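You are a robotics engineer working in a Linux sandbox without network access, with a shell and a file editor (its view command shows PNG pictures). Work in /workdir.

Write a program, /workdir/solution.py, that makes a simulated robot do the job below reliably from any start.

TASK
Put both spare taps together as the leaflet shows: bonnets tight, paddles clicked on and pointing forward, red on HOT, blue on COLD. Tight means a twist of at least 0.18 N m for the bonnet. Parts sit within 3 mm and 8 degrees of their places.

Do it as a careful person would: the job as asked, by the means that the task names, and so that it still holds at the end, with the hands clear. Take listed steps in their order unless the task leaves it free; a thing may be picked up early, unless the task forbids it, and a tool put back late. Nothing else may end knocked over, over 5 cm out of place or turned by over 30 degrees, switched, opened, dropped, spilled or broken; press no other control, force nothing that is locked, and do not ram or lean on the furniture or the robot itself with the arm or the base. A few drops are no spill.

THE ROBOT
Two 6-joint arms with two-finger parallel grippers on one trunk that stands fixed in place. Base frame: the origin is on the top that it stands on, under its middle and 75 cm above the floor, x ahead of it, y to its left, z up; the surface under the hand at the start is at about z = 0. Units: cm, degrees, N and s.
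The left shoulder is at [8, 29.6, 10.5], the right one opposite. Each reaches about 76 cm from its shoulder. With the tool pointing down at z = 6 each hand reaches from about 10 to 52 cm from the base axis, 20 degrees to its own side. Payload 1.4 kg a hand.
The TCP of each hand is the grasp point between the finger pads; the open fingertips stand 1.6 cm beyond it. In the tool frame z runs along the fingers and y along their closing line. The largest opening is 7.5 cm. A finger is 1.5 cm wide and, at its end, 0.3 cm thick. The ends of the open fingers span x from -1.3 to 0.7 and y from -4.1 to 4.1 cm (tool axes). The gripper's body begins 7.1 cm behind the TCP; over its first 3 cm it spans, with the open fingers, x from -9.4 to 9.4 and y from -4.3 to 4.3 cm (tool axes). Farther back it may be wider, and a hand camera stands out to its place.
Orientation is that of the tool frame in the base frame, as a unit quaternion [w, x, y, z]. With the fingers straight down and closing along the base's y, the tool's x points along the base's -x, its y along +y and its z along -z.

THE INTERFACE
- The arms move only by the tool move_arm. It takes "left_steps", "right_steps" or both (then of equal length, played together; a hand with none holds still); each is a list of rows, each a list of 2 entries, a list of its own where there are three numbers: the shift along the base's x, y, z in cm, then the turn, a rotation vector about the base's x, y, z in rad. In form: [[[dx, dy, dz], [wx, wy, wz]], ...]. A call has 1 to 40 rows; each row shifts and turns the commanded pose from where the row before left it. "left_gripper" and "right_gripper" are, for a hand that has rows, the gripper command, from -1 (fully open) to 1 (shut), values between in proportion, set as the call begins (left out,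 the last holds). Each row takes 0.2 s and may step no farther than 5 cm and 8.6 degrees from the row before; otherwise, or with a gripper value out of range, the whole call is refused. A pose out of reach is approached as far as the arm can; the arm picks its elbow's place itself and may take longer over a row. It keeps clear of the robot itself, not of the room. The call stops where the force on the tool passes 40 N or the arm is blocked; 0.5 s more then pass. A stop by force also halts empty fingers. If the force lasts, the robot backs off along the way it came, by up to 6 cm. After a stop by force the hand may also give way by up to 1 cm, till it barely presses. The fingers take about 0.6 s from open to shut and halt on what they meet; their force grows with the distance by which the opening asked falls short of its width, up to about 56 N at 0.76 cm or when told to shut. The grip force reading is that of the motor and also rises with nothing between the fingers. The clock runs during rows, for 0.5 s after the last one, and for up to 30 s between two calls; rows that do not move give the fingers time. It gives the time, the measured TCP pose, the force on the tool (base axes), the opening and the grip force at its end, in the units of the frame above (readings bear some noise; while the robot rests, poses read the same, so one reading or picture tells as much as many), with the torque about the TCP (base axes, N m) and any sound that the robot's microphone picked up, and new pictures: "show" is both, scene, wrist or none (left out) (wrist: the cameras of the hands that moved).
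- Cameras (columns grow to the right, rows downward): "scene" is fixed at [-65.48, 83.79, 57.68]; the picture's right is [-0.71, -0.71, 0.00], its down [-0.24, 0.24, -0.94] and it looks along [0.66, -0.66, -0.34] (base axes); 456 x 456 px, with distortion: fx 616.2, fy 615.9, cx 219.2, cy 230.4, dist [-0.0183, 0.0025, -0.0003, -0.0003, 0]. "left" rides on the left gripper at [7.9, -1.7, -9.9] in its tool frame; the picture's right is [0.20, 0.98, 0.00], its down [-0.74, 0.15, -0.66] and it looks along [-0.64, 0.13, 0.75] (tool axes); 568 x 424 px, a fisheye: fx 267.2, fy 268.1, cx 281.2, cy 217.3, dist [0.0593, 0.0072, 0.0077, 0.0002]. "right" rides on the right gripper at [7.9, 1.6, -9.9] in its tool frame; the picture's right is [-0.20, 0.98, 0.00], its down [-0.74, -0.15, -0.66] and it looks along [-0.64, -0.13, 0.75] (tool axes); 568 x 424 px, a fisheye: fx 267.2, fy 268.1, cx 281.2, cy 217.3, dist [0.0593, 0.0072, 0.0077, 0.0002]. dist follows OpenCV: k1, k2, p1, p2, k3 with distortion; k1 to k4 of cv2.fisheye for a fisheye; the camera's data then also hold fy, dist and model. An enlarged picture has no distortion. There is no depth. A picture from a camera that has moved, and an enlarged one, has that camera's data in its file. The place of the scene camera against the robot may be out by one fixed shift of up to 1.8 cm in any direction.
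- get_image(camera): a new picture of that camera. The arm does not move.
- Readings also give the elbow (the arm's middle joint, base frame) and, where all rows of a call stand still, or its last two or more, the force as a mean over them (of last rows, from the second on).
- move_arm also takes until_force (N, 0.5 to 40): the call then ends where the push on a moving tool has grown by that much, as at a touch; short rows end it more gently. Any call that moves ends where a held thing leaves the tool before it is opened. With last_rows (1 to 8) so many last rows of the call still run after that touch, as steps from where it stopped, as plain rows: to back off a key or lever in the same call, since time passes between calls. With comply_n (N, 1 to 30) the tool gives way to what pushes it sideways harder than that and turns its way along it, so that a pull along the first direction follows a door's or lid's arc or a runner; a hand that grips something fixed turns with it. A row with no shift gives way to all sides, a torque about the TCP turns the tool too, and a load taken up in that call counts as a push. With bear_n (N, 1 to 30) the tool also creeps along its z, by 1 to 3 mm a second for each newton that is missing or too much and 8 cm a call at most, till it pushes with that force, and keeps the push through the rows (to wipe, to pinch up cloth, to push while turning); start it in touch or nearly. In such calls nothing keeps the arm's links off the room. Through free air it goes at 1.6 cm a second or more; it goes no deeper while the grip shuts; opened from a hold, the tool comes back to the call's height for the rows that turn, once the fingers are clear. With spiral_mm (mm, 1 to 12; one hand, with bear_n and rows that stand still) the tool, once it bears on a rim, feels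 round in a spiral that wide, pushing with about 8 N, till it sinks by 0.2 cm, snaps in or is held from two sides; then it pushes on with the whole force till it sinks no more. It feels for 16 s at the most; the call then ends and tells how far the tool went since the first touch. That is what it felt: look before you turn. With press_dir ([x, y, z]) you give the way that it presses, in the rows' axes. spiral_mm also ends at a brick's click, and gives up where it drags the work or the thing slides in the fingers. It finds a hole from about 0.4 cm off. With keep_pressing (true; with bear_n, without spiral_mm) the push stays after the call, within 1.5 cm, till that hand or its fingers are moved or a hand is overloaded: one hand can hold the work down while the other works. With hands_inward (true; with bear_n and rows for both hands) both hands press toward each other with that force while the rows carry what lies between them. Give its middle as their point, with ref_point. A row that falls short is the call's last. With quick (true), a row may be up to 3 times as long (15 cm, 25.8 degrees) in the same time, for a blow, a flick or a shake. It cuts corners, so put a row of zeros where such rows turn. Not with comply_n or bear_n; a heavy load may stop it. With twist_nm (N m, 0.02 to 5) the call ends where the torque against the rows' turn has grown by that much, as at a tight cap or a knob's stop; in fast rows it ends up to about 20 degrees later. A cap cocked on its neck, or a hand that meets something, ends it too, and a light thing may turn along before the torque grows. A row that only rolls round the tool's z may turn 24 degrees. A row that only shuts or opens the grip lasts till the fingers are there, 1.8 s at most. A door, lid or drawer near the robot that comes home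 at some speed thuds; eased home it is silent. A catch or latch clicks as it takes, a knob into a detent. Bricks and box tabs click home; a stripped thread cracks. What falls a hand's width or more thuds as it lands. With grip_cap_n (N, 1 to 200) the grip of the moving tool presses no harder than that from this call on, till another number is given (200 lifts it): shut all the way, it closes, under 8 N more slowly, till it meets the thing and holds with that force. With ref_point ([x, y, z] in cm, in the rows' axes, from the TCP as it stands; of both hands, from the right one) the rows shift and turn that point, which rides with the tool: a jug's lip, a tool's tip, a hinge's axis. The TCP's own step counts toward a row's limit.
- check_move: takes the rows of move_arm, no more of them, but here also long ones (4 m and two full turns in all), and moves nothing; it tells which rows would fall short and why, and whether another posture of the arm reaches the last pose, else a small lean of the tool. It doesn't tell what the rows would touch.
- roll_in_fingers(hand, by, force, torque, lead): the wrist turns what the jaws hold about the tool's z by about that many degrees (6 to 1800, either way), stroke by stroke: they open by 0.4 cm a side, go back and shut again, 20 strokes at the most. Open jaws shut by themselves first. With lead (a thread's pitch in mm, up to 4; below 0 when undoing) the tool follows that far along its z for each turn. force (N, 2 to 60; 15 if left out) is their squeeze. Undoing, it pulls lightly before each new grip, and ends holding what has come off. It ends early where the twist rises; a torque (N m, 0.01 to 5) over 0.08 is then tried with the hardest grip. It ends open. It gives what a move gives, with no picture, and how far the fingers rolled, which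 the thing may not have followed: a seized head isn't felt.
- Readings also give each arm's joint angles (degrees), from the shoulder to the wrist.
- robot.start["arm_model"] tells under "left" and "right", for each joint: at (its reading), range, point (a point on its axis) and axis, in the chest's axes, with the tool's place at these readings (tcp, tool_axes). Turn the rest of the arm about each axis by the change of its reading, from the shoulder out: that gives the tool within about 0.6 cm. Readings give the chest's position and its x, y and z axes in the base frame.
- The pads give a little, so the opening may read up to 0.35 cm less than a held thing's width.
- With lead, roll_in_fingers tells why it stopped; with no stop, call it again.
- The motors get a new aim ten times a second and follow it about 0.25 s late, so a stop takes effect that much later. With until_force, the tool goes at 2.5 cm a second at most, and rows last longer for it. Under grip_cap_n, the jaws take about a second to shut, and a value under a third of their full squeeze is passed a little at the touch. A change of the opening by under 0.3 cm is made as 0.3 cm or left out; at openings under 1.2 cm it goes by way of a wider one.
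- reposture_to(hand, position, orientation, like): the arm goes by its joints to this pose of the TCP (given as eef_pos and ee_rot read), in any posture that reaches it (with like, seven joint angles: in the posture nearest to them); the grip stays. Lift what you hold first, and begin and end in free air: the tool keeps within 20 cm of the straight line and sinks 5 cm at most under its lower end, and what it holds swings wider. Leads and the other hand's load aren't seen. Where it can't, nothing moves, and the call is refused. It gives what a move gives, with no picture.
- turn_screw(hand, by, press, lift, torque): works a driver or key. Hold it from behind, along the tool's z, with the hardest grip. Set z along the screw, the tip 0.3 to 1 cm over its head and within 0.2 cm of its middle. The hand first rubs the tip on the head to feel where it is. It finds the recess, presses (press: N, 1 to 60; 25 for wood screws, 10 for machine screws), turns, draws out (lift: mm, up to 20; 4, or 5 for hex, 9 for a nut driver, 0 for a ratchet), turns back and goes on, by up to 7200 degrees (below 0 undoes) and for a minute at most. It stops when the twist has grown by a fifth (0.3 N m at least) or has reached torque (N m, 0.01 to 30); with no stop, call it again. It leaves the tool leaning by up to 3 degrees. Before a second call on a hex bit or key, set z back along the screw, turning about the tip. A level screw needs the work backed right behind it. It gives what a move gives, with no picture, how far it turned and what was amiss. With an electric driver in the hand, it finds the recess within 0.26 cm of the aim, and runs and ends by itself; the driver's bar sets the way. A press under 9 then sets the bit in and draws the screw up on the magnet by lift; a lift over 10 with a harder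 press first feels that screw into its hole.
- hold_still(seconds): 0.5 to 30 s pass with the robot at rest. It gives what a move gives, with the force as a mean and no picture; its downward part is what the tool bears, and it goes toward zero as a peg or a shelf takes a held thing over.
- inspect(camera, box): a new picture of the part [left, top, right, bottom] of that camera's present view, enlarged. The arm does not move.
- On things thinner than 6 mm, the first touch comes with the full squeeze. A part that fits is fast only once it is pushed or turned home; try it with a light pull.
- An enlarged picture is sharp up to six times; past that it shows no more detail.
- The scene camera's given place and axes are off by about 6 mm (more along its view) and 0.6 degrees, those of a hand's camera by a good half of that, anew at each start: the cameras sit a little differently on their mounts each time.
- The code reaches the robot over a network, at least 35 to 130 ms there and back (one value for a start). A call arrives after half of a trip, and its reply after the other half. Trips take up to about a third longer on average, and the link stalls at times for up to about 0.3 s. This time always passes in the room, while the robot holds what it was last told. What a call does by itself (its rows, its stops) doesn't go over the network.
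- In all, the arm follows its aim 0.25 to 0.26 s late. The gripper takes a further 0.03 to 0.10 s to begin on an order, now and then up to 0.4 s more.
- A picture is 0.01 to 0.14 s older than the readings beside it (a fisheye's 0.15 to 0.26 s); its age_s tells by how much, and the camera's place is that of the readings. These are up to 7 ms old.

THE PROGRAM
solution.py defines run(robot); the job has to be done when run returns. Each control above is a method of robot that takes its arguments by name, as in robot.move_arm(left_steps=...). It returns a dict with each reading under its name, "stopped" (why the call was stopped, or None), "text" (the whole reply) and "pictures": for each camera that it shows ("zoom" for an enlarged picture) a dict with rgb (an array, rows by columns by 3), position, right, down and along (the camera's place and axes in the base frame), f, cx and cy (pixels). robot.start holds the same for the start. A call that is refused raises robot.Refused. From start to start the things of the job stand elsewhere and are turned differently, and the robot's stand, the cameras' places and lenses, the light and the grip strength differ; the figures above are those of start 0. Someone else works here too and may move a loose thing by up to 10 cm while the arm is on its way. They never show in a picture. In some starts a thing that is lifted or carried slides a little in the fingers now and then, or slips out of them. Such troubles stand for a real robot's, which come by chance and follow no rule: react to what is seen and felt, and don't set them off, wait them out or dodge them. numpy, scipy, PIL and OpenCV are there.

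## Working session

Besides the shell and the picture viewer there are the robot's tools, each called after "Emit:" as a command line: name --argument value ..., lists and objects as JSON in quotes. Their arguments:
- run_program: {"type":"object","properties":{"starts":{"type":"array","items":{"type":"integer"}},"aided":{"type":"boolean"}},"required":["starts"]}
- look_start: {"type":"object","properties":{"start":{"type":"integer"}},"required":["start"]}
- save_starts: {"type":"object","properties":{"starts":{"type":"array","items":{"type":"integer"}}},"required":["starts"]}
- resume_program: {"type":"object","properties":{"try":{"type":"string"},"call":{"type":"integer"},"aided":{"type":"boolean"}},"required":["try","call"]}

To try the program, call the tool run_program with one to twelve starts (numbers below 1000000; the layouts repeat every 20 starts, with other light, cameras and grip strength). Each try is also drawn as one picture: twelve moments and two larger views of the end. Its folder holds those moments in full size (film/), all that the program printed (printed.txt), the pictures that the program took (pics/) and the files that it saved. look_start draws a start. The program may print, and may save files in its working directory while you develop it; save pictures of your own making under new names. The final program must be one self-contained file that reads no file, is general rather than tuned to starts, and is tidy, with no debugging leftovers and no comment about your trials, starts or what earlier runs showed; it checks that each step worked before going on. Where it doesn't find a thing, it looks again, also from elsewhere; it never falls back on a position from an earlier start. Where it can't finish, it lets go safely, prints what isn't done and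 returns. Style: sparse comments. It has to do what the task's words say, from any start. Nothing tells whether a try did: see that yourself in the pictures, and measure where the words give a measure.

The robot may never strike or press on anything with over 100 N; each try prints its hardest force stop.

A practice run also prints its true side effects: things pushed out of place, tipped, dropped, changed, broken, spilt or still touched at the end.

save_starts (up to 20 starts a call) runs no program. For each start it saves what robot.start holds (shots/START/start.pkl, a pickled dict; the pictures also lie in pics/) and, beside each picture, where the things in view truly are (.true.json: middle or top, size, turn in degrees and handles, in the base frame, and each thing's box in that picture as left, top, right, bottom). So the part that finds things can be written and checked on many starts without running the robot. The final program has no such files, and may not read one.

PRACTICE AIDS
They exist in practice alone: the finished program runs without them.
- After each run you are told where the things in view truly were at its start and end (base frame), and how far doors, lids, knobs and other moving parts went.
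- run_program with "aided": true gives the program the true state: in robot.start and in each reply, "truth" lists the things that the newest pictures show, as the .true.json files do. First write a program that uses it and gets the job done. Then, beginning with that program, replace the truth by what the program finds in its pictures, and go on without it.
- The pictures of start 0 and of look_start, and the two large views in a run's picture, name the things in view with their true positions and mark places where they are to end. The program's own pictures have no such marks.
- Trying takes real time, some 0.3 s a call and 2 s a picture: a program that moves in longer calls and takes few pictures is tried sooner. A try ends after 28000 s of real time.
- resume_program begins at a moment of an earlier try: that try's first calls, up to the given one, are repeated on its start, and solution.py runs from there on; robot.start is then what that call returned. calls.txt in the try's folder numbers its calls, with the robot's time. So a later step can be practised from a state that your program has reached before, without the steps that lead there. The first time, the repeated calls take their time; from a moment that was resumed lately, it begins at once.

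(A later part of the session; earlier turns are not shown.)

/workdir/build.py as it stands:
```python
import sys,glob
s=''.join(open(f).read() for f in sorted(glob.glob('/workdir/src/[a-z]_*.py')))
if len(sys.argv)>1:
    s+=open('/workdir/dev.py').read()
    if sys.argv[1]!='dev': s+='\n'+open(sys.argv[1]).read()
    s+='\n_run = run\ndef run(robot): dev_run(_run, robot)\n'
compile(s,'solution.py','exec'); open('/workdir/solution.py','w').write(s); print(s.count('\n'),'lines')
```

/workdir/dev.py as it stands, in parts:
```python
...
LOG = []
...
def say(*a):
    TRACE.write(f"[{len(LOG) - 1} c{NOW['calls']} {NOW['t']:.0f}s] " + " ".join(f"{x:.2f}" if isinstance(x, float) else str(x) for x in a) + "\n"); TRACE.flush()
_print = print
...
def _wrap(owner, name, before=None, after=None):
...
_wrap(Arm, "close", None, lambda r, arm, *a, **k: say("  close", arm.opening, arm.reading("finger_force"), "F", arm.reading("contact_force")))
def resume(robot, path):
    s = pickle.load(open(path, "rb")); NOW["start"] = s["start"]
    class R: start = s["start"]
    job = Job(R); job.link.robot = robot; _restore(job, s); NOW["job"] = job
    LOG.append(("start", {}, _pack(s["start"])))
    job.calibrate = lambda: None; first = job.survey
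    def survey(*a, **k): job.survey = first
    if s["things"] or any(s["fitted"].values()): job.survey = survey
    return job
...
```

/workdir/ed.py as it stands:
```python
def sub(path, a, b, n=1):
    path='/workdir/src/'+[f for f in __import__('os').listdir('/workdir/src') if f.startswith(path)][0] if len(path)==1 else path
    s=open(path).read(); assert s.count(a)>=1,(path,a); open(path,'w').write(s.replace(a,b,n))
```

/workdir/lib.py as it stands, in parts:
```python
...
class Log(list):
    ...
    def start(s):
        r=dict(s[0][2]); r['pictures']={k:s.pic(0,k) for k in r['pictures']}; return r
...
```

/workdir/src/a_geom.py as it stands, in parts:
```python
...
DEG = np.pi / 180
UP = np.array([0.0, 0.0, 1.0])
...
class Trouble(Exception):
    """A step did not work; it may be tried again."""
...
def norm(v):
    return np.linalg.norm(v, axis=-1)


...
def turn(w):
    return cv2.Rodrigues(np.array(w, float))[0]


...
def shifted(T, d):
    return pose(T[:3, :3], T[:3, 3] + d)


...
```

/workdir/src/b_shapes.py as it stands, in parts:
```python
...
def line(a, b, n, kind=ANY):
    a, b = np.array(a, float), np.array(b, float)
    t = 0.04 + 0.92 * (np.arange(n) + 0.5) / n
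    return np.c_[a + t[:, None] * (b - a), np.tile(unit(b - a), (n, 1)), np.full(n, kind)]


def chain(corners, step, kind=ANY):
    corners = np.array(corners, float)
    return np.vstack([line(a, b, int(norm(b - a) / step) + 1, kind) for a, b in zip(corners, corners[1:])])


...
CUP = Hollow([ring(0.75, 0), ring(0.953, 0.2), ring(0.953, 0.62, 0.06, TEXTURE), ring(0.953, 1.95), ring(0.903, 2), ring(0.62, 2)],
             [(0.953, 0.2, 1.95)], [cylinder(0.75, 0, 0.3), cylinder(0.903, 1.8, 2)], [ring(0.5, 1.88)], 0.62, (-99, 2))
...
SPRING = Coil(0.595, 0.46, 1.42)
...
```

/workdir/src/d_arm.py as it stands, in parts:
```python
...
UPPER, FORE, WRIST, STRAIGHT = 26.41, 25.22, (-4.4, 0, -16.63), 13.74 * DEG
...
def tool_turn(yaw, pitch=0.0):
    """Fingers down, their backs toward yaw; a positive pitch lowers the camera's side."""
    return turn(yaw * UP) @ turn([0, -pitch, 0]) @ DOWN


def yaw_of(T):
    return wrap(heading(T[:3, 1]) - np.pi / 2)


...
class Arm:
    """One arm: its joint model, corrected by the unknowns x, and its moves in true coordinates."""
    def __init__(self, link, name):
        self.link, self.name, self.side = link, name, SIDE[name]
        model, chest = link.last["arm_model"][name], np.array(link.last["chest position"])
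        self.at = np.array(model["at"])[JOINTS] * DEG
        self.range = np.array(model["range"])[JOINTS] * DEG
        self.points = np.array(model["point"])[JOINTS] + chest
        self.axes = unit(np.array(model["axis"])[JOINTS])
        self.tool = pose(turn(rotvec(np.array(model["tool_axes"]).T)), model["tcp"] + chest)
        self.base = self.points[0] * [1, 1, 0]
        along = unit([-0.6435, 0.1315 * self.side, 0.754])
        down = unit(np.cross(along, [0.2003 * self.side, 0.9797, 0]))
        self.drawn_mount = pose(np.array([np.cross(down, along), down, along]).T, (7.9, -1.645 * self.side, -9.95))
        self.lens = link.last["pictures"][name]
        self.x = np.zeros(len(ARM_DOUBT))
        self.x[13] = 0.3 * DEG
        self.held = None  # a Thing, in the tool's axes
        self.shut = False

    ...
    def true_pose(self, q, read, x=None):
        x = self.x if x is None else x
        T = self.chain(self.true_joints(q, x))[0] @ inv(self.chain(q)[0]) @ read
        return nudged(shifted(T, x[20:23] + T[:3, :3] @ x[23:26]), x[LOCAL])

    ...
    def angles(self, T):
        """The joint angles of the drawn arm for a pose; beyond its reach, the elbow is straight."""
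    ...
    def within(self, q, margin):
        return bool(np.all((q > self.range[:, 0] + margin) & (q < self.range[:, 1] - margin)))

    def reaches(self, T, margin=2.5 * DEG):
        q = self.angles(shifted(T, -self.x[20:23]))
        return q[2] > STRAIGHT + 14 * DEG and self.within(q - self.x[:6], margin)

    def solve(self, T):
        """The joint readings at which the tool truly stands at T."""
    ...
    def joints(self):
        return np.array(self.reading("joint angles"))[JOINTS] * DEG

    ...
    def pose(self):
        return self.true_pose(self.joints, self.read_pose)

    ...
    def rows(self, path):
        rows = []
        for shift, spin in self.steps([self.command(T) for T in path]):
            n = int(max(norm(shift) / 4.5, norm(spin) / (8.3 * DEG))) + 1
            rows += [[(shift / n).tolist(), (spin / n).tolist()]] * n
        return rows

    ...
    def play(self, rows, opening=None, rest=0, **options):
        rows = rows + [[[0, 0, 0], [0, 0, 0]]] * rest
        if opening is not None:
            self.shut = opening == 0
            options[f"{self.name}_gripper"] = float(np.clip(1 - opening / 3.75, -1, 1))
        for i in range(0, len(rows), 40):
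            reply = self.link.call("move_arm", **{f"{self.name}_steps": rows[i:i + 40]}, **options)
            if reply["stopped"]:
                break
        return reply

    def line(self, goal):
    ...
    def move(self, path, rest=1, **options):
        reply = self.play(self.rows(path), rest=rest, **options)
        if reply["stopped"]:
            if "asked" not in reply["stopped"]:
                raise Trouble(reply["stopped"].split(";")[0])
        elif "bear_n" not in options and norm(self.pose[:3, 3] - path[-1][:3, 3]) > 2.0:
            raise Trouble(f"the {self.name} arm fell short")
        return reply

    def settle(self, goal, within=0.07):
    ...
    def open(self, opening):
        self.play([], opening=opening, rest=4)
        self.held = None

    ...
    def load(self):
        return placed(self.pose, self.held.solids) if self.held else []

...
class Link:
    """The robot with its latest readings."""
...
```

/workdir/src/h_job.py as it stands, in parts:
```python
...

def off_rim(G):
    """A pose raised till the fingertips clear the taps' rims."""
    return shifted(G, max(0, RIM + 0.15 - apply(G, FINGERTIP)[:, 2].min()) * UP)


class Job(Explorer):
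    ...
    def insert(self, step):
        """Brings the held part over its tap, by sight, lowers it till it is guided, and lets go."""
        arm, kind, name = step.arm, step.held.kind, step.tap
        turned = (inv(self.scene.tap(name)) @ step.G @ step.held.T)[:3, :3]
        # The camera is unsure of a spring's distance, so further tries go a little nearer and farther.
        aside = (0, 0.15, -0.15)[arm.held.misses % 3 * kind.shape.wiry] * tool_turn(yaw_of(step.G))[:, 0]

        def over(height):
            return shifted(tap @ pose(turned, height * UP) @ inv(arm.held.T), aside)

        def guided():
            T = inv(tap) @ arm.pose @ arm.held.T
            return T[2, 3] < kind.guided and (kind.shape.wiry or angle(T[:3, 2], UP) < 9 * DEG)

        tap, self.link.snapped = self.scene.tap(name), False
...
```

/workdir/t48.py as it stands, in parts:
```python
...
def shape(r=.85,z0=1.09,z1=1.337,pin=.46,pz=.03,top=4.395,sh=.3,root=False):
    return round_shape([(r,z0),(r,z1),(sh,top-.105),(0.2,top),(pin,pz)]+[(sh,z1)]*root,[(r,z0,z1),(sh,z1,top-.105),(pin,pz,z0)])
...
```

```bash
cd /workdir && for k in "valve stem" spring bonnet; do echo "== $k"; timeout 180 python3 t84.py "$k" 2>&1 | grep -vE "Warn|ret = |return _m|arrmean"; done | cut -c1-150
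```

```text
== valve stem
79 ok 0.9367088607594937
o1x o1y o2x o2y o3x o3y z tiltx tilty ok open open
ok [ -0.03  -0.05  -0.02  -0.01  -0.06  -0.   -55.6    0.01  -0.17   1.     0.51   0.51] 
  sd [0.45 0.41 0.52 0.45 0.54 0.45 0.43 0.06 0.1  0.   0.02 0.02]
fail [ -0.62   0.2    1.1   -0.09   1.11  -0.08 -65.1    0.    -0.13   0.     0.52   0.52] 
  sd [0.46 0.58 1.02 0.42 1.06 0.43 0.46 0.07 0.09 0.   0.01 0.01]
024_start240 438 [ -0.17   1.24   0.21  -0.62   0.19  -0.61 -65.08   0.02  -0.23   0.     0.53   0.53]
027_start280 178 [ -1.28  -0.38   0.31   0.24   0.14   0.26 -64.97  -0.02  -0.26   0.     0.51   0.51]
027_start284 183 [ -0.17   0.41   0.32   0.35   0.44   0.44 -64.5   -0.1   -0.09   0.     0.52   0.52]
023_start228 229 [ -1.05  -0.06   2.11   0.15   2.12   0.08 -65.02   0.11  -0.04   0.     0.53   0.53]
023_start225 174 [ -0.45  -0.21   2.55  -0.57   2.66  -0.58 -65.91   0.01  -0.04   0.     0.51   0.51]
-9 -0.8 x 4 1.0 -0.2  y 3 1.0  x1 6 0.67
-0.8 -0.4 x 15 1.0 -0.1  y 13 0.85  x1 10 0.9
-0.4 0 x 18 1.0 -0.2  y 27 1.0  x1 23 0.91
0 0.4 x 24 0.88 -0.2  y 21 0.86  x1 28 1.0
0.4 0.8 x 12 1.0 -0.2  y 13 1.0  x1 10 1.0
0.8 9 x 6 0.67 -0.1  y 2 1.0  x1 2 1.0
== spring
78 ok 0.8846153846153846
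o1x o1y o2x o2y o3x o3y z tiltx tilty ok open open
ok [ -0.03   0.05   0.14   0.13  -0.05   0.13 -73.5   -0.    -1.2    1.     1.16   1.16] 
  sd [0.46 0.44 0.86 0.74 0.92 0.75 1.38 0.05 2.7  0.   0.02 0.02]
fail [  0.37  -0.19  -0.39   0.38  -2.     0.4  -84.6    0.03  -8.64   0.     1.15   1.15] 
  sd [ 0.81  0.34  0.62  0.6   2.03  0.62 11.1   0.12  9.63  0.    0.03  0.02]
027_start291 348 [ -0.72  -0.44  -1.43   0.24  -1.43   0.24 -96.4   -0.    -0.     0.     1.13   1.13]
024_start242 363 [  0.05  -0.82  -1.08  -0.52  -1.08  -0.52 -97.39  -0.     0.     0.     1.14   1.14]
024_start239 202 [ -0.07  -0.25  -0.8   -0.31  -2.21  -0.31 -72.27   0.09  -8.97   0.     1.12   1.12]
027_start284 232 [  0.63  -0.09  -0.46   1.16  -7.35   1.27 -75.94  -0.25 -29.99   0.     1.15   1.15]
027_start291 363 [  1.18  -0.12  -0.42  -0.37  -0.42  -0.37 -96.99  -0.     0.     0.     1.13   1.13]
025_start270 219 [  0.39  -0.05  -0.16   0.87  -1.65   0.83 -75.06   0.14  -8.89   0.     1.2    1.2 ]
024_start252 244 [ -0.08   0.54  -0.06   0.83  -2.21   0.84 -74.94   0.19 -14.95   0.     1.19   1.15]
024_start242 380 [  2.17  -0.26   0.15   0.94   0.15   0.94 -97.07   0.     0.     0.     1.14   1.14]
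023_start233 171 [ -0.18  -0.18   0.75   0.59  -1.83   0.68 -75.38   0.11 -14.96   0.     1.17   1.17]
-9 -0.8 x 11 0.73 -2.5  y 7 1.0  x1 3 1.0
-0.8 -0.4 x 15 0.87 -2.3  y 11 0.91  x1 10 0.9
-0.4 0 x 11 0.82 -3.0  y 11 0.82  x1 28 0.89
0 0.4 x 15 0.93 -0.6  y 21 0.95  x1 25 0.92
0.4 0.8 x 11 0.91 -2.1  y 11 0.91  x1 8 0.88
0.8 9 x 15 1.0 -2.3  y 17 0.76  x1 4 0.5
== bonnet
88 ok 0.8409090909090909
o1x o1y o2x o2y o3x o3y z tiltx tilty ok open open
ok [ -0.02  -0.04  -0.03   0.01  -0.13   0.03 -68.06  -0.04  -0.19   1.     3.3    3.3 ] 
  sd [0.53 0.46 0.56 0.5  0.55 0.49 0.72 0.14 0.28 0.   0.03 0.03]
fail [ -0.23  -0.07   0.08  -0.19   0.08  -0.17 -82.1   -0.03  -0.03   0.     3.28   3.28] 
  sd [0.48 0.41 1.51 0.89 1.42 0.88 1.62 0.06 0.37 0.   0.04 0.04]
025_start270 393 [  0.43   0.06  -2.44   0.71  -2.29   0.72 -80.6    0.04   0.29   0.     3.24   3.24]
025_start270 594 [ -0.27   0.07  -2.22   1.66  -2.2    1.66 -79.05  -0.06   0.41   0.     3.33   3.33]
025_start270 454 [  0.44  -0.29  -1.18  -0.52  -1.12  -0.54 -81.7    0.04   0.06   0.     3.24   3.24]
025_start270 664 [  0.03  -0.21  -0.76  -1.06  -0.84  -1.06 -82.21  -0.05  -0.07   0.     3.24   3.24]
025_start270 379 [ -0.54  -0.51  -0.43  -0.2   -0.46  -0.16 -83.6   -0.12  -0.02   0.     3.24   3.24]
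025_start270 581 [ -0.57   0.05  -0.09  -0.08  -0.07  -0.06 -82.99  -0.05   0.06   0.     3.33   3.33]
025_start270 408 [ -0.42  -0.39   0.08  -0.9    0.07  -0.88 -82.41  -0.04  -0.01   0.     3.24   3.24]
025_start270 649 [ -0.4    0.13   0.11   0.19   0.16   0.23 -83.57   0.04  -0.03   0.     3.24   3.24]
025_start270 499 [  0.33   0.33   0.39  -0.76   0.58  -0.67 -83.91  -0.16   0.2    0.     3.33   3.33]
025_start270 614 [ -0.97   0.33   0.44  -1.2    0.43  -1.19 -82.77  -0.04   0.06   0.     3.33   3.33]
025_start270 466 [  0.38   0.09   0.86   0.94   0.88   0.91 -82.1    0.     0.04   0.     3.24   3.24]
025_start270 441 [ -0.15   0.52   1.1    0.42   1.13   0.43 -83.52  -0.03   0.     0.     3.27   3.27]
025_start270 517 [ -1.08  -1.16   1.52  -0.1    1.48  -0.06 -82.64  -0.01  -0.13   0.     3.33   3.33]
025_start270 536 [ -0.43  -0.06   3.77  -1.69   3.35  -1.66 -78.38  -0.06  -1.27   0.     3.33   3.33]
-9 -0.8 x 3 0.0 0.3  y 6 0.33  x1 6 0.67
-0.8 -0.4 x 21 0.9 -0.1  y 18 0.89  x1 19 0.74
-0.4 0 x 28 0.96 -0.1  y 20 0.85  x1 20 0.9
0 0.4 x 22 0.86 -0.2  y 27 0.96  x1 27 0.89
0.4 0.8 x 6 0.83 -0.3  y 9 0.78  x1 14 0.86
0.8 9 x 8 0.5 -0.4  y 8 0.75  x1 2 1.0
```

```bash
cd /workdir && python3 - <<'E'
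from ed import sub
sub('d','''        self.held = None  # a Thing, in the tool's axes
''','''        self.wrist_stop = self.range[3, 1]
        self.held = None  # a Thing, in the tool's axes
''')
sub('d','''        q = self.angles(shifted(T, -self.x[20:23]))
        return q[2] > STRAIGHT + 14 * DEG and self.within(q - self.x[:6], margin)
''','''        """Whether the joints keep off their ends at a pose, both as they truly stand and as they read."""
        q = self.angles(shifted(T, -self.x[20:23]))
        read = q - self.x[:6]
        return (q[2] > STRAIGHT + 14 * DEG and read[3] < self.wrist_stop - margin
                and self.within(q, margin) and self.within(read, margin))
''')
sub('d','''            if reply["stopped"]:
                break
        return reply
''','''            if reply["stopped"] or "out of reach" in reply["text"]:
                break
        return reply
''')
sub('d','''        elif "bear_n" not in options and norm(self.pose[:3, 3] - path[-1][:3, 3]) > 2.0:
            raise Trouble(f"the {self.name} arm fell short")
        return reply
''','''        elif "bear_n" not in options:
            if "joint 4 at its end" in reply["text"]:
                self.ease_wrist(self.range[3, 1])
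            elif "out of reach" not in reply["text"]:
                self.ease_wrist(self.solve(path[-1])[3])
            if norm(self.pose[:3, 3] - path[-1][:3, 3]) > 2.0:
                raise Trouble(f"the {self.name} arm fell short")
        return reply

    def ease_wrist(self, asked):
        """If the wrist has met its stop short of the angle asked, notes where and takes the excess back."""
        q = self.joints
        if 77 * DEG < q[3] < asked - 2 * DEG:
            self.wrist_stop = q[3] + DEG
            q[3] -= asked - q[3]
            self.play(self.rows([self.true_pose(q, self.chain(q)[0])]))
''')
sub('h','''        # The camera is unsure of a spring's distance, so further tries go a little nearer and farther.
        aside = (0, 0.15, -0.15)[arm.held.misses % 3 * kind.shape.wiry] * tool_turn(yaw_of(step.G))[:, 0]
''','''        aside = ASIDES.get(kind.shape, (0, 0, 0))[arm.held.misses % 3] * tool_turn(yaw_of(step.G))[:, 0]
''')
sub('h','''def off_rim(G):''','''# The camera is unsure of a soft or wiry part's distance, so tries at fitting it aim a little nearer and farther.
ASIDES = {CUP: (0.04, 0.1, -0.03), SPRING: (0, 0.15, -0.15)}


def off_rim(G):''')
E
cat > exp/p2.py <<'E'
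def run(robot):
    s = pickle.load(open("/workdir/shots/0/start.pkl", "rb"))
    class R: start = dict(robot.start, pictures=s["pictures"])
    link = Link(R); link.robot = robot; LOG.append(0)
    arm = Arm(link, "left")
    def show(t): _print(t, arm.joints / DEG, arm.pose[:3, 3], round(arm.wrist_stop / DEG, 1), arm.reaches(arm.pose, DEG))
    show("start")
    try: arm.move(arm.line(shifted(arm.pose, 1.5 * UP)))
    except Trouble as e: _print(e)
    show("up")
    goal = shifted(arm.pose, -0.5 * UP); goal = pose(turn([0, 0.1, 0]) @ goal[:3, :3], goal[:3, 3]); _print(arm.solve(goal) / DEG, goal[:3, 3])
    arm.move(arm.line(goal)); show("tilt")
    goal = shifted(arm.pose, 2.0 * UP); _print(arm.solve(goal) / DEG, goal[:3, 3])
    try: arm.move(arm.line(goal))
    except Trouble as e: _print(e)
    show("up")
    goal = pose(turn([0, 0.1, 0]) @ goal[:3, :3], goal[:3, 3]); _print(arm.solve(goal) / DEG, goal[:3, 3])
    arm.move(arm.line(goal)); show("tilt")
E
python3 build.py exp/p2.py
```

```text
2270 lines
```

Emit:
resume_program --try "028_start310" --call 221

```text
start 310: the program ran to its end; ended at 290 s after 6 calls; force stops 0; side effects: none; picture: runs/030_start310/film.png
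truly, at the start (base frame, cm): seal cup middle [19.5, 10.2, 1.5], turned 79.0 degrees; valve stem middle [24.6, 25.1, 2.7], turned -115.0 degrees; spring middle [34.8, 27.7, 1.2], turned -115.0 degrees; seal cup middle [21.0, 1.2, 1.5], turned -91.0 degrees; valve stem middle [21.8, -20.7, 2.7], turned 14.0 degrees; spring middle [17.4, -13.1, 1.2], turned -152.0 degrees; bonnet middle [28.9, 15.9, 1.8], turned 73.0 degrees; red paddle middle [30.0, -23.9, 1.3], turned -18.0 degrees; bonnet middle [30.0, -13.0, 1.8], turned -90.0 degrees; blue paddle middle [28.4, 33.6, 1.0], turned -147.0 degrees; leaflet middle [53.5, -20.9, 13.3], turned -92.0 degrees; blue cold water paddle middle [45.0, 34.8, 20.0], turned to -0.0 degrees (shut 0.0, open 20.0); tap holder middle [28.5, 2.0, 3.8], turned -90.0 degrees; drip tray grille middle [48.2, 40.2, 2.8], turned -92.0 degrees; tap kit board middle [28.5, 2.0, 0.7], turned -90.0 degrees; red hot water paddle middle [45.4, 45.1, 20.0], turned to -0.0 degrees (shut 0.0, open 20.0)
truly, at the end (base frame, cm): seal cup middle [28.3, 7.0, 5.7], turned 90.0 degrees; valve stem middle [28.3, 7.0, 7.7], turned -142.0 degrees; spring middle [28.3, 7.1, 7.7], turned -37.0 degrees; seal cup middle [28.3, -3.0, 5.7], turned -132.0 degrees; valve stem middle [28.2, -3.0, 7.7], turned 34.0 degrees; spring middle [28.3, -3.1, 7.7], turned -132.0 degrees; bonnet middle [28.9, 15.9, 1.8], turned 73.0 degrees; red paddle middle [30.0, -23.9, 1.3], turned -18.0 degrees; bonnet middle [30.0, -13.0, 1.8], turned -90.0 degrees; blue paddle middle [28.4, 33.6, 1.0], turned -147.0 degrees; tap holder middle [28.5, 2.0, 3.8], turned -90.0 degrees; tap kit board middle [28.5, 2.0, 0.7], turned -90.0 degrees; dispenser plug middle [37.0, -62.5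, 18.0], turned 180.0 degrees; grey and yellow cloth middle [57.3, 12.3, 1.1], its own corners [[49.1, 19.0, 0.3], [44.2, 19.5, 0.3], [55.0, 22.8, 0.3], [48.2, 15.5, 0.8]], 32% lying open; leaflet middle [53.5, -20.9, 13.3], turned -92.0 degrees; blue cold water paddle middle [45.0, 34.8, 20.0], turned to -0.0 degrees (shut 0.0, open 20.0)
truly, parts that move: blue cold water paddle turns from 0 (shut) to 20 (open) degrees: -0 at the start, -0 to -0 on the way, -0 at the end; red hot water paddle turns from 0 (shut) to 20 (open) degrees: -0 at the start, -0 to -0 on the way, -0 at the end
start [37.6 28.4 74.1 84.1 78.4 35.1] [29.    4.93 11.69] 88.0 True
up [37.9 27.8 74.3 83.8 78.4 35.2] [28.96  4.76 11.94] 85.1 True
[36.56 32.38 70.6  87.9  75.14 33.35] [28.96  4.76 11.44]
tilt [36.6 32.3 70.1 83.4 75.5 33.3] [30.54  3.67 11.04] 84.7 True
[36.64 32.72 64.91 88.17 75.58 33.36] [30.54  3.67 13.04]
the left arm fell short
up [36.6 32.8 64.6 83.3 75.5 33.1] [32.17  2.48 12.66] 84.6 True
Traceback (most recent call last):
  File "solution.py", line 2243, in dev_run
    body(robot)
    ~~~~^^^^^^^
  File "solution.py", line 2266, in run
    goal = pose(turn([0, 0.1, 0]) @ goal[:3, :3], goal[:3, 3]); _print(arm.solve(goal) / DEG, goal[:3, 3])
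                                                                       ~~~~~~~~~^^^^^^
  File "solution.py", line 649, in solve
    raise Trouble(f"the {self.name} arm cannot reach {np.round(T[:3, 3], 1)}")
<run_path>.Trouble: the left arm cannot reach [30.5  3.7 13. ]

290s real 8 cpu 0 calls 6
```

```bash
cd /workdir && python3 - <<'E'
s=open('dev.py').read()
if 'ease_wrist' not in s:
    s=s.replace('def resume(robot, path):','''def _before_ease(arm, asked):
    if 77 * DEG < arm.joints[3] < asked - 2 * DEG: say("  WRIST STOP", arm.name, arm.joints / DEG, "asked", float(asked / DEG), "offset", float(arm.x[3] / DEG))
_wrap(Arm, "ease_wrist", _before_ease)
def resume(robot, path):''')
    open('dev.py','w').write(s)
E
python3 build.py dev
```

```text
2254 lines
```

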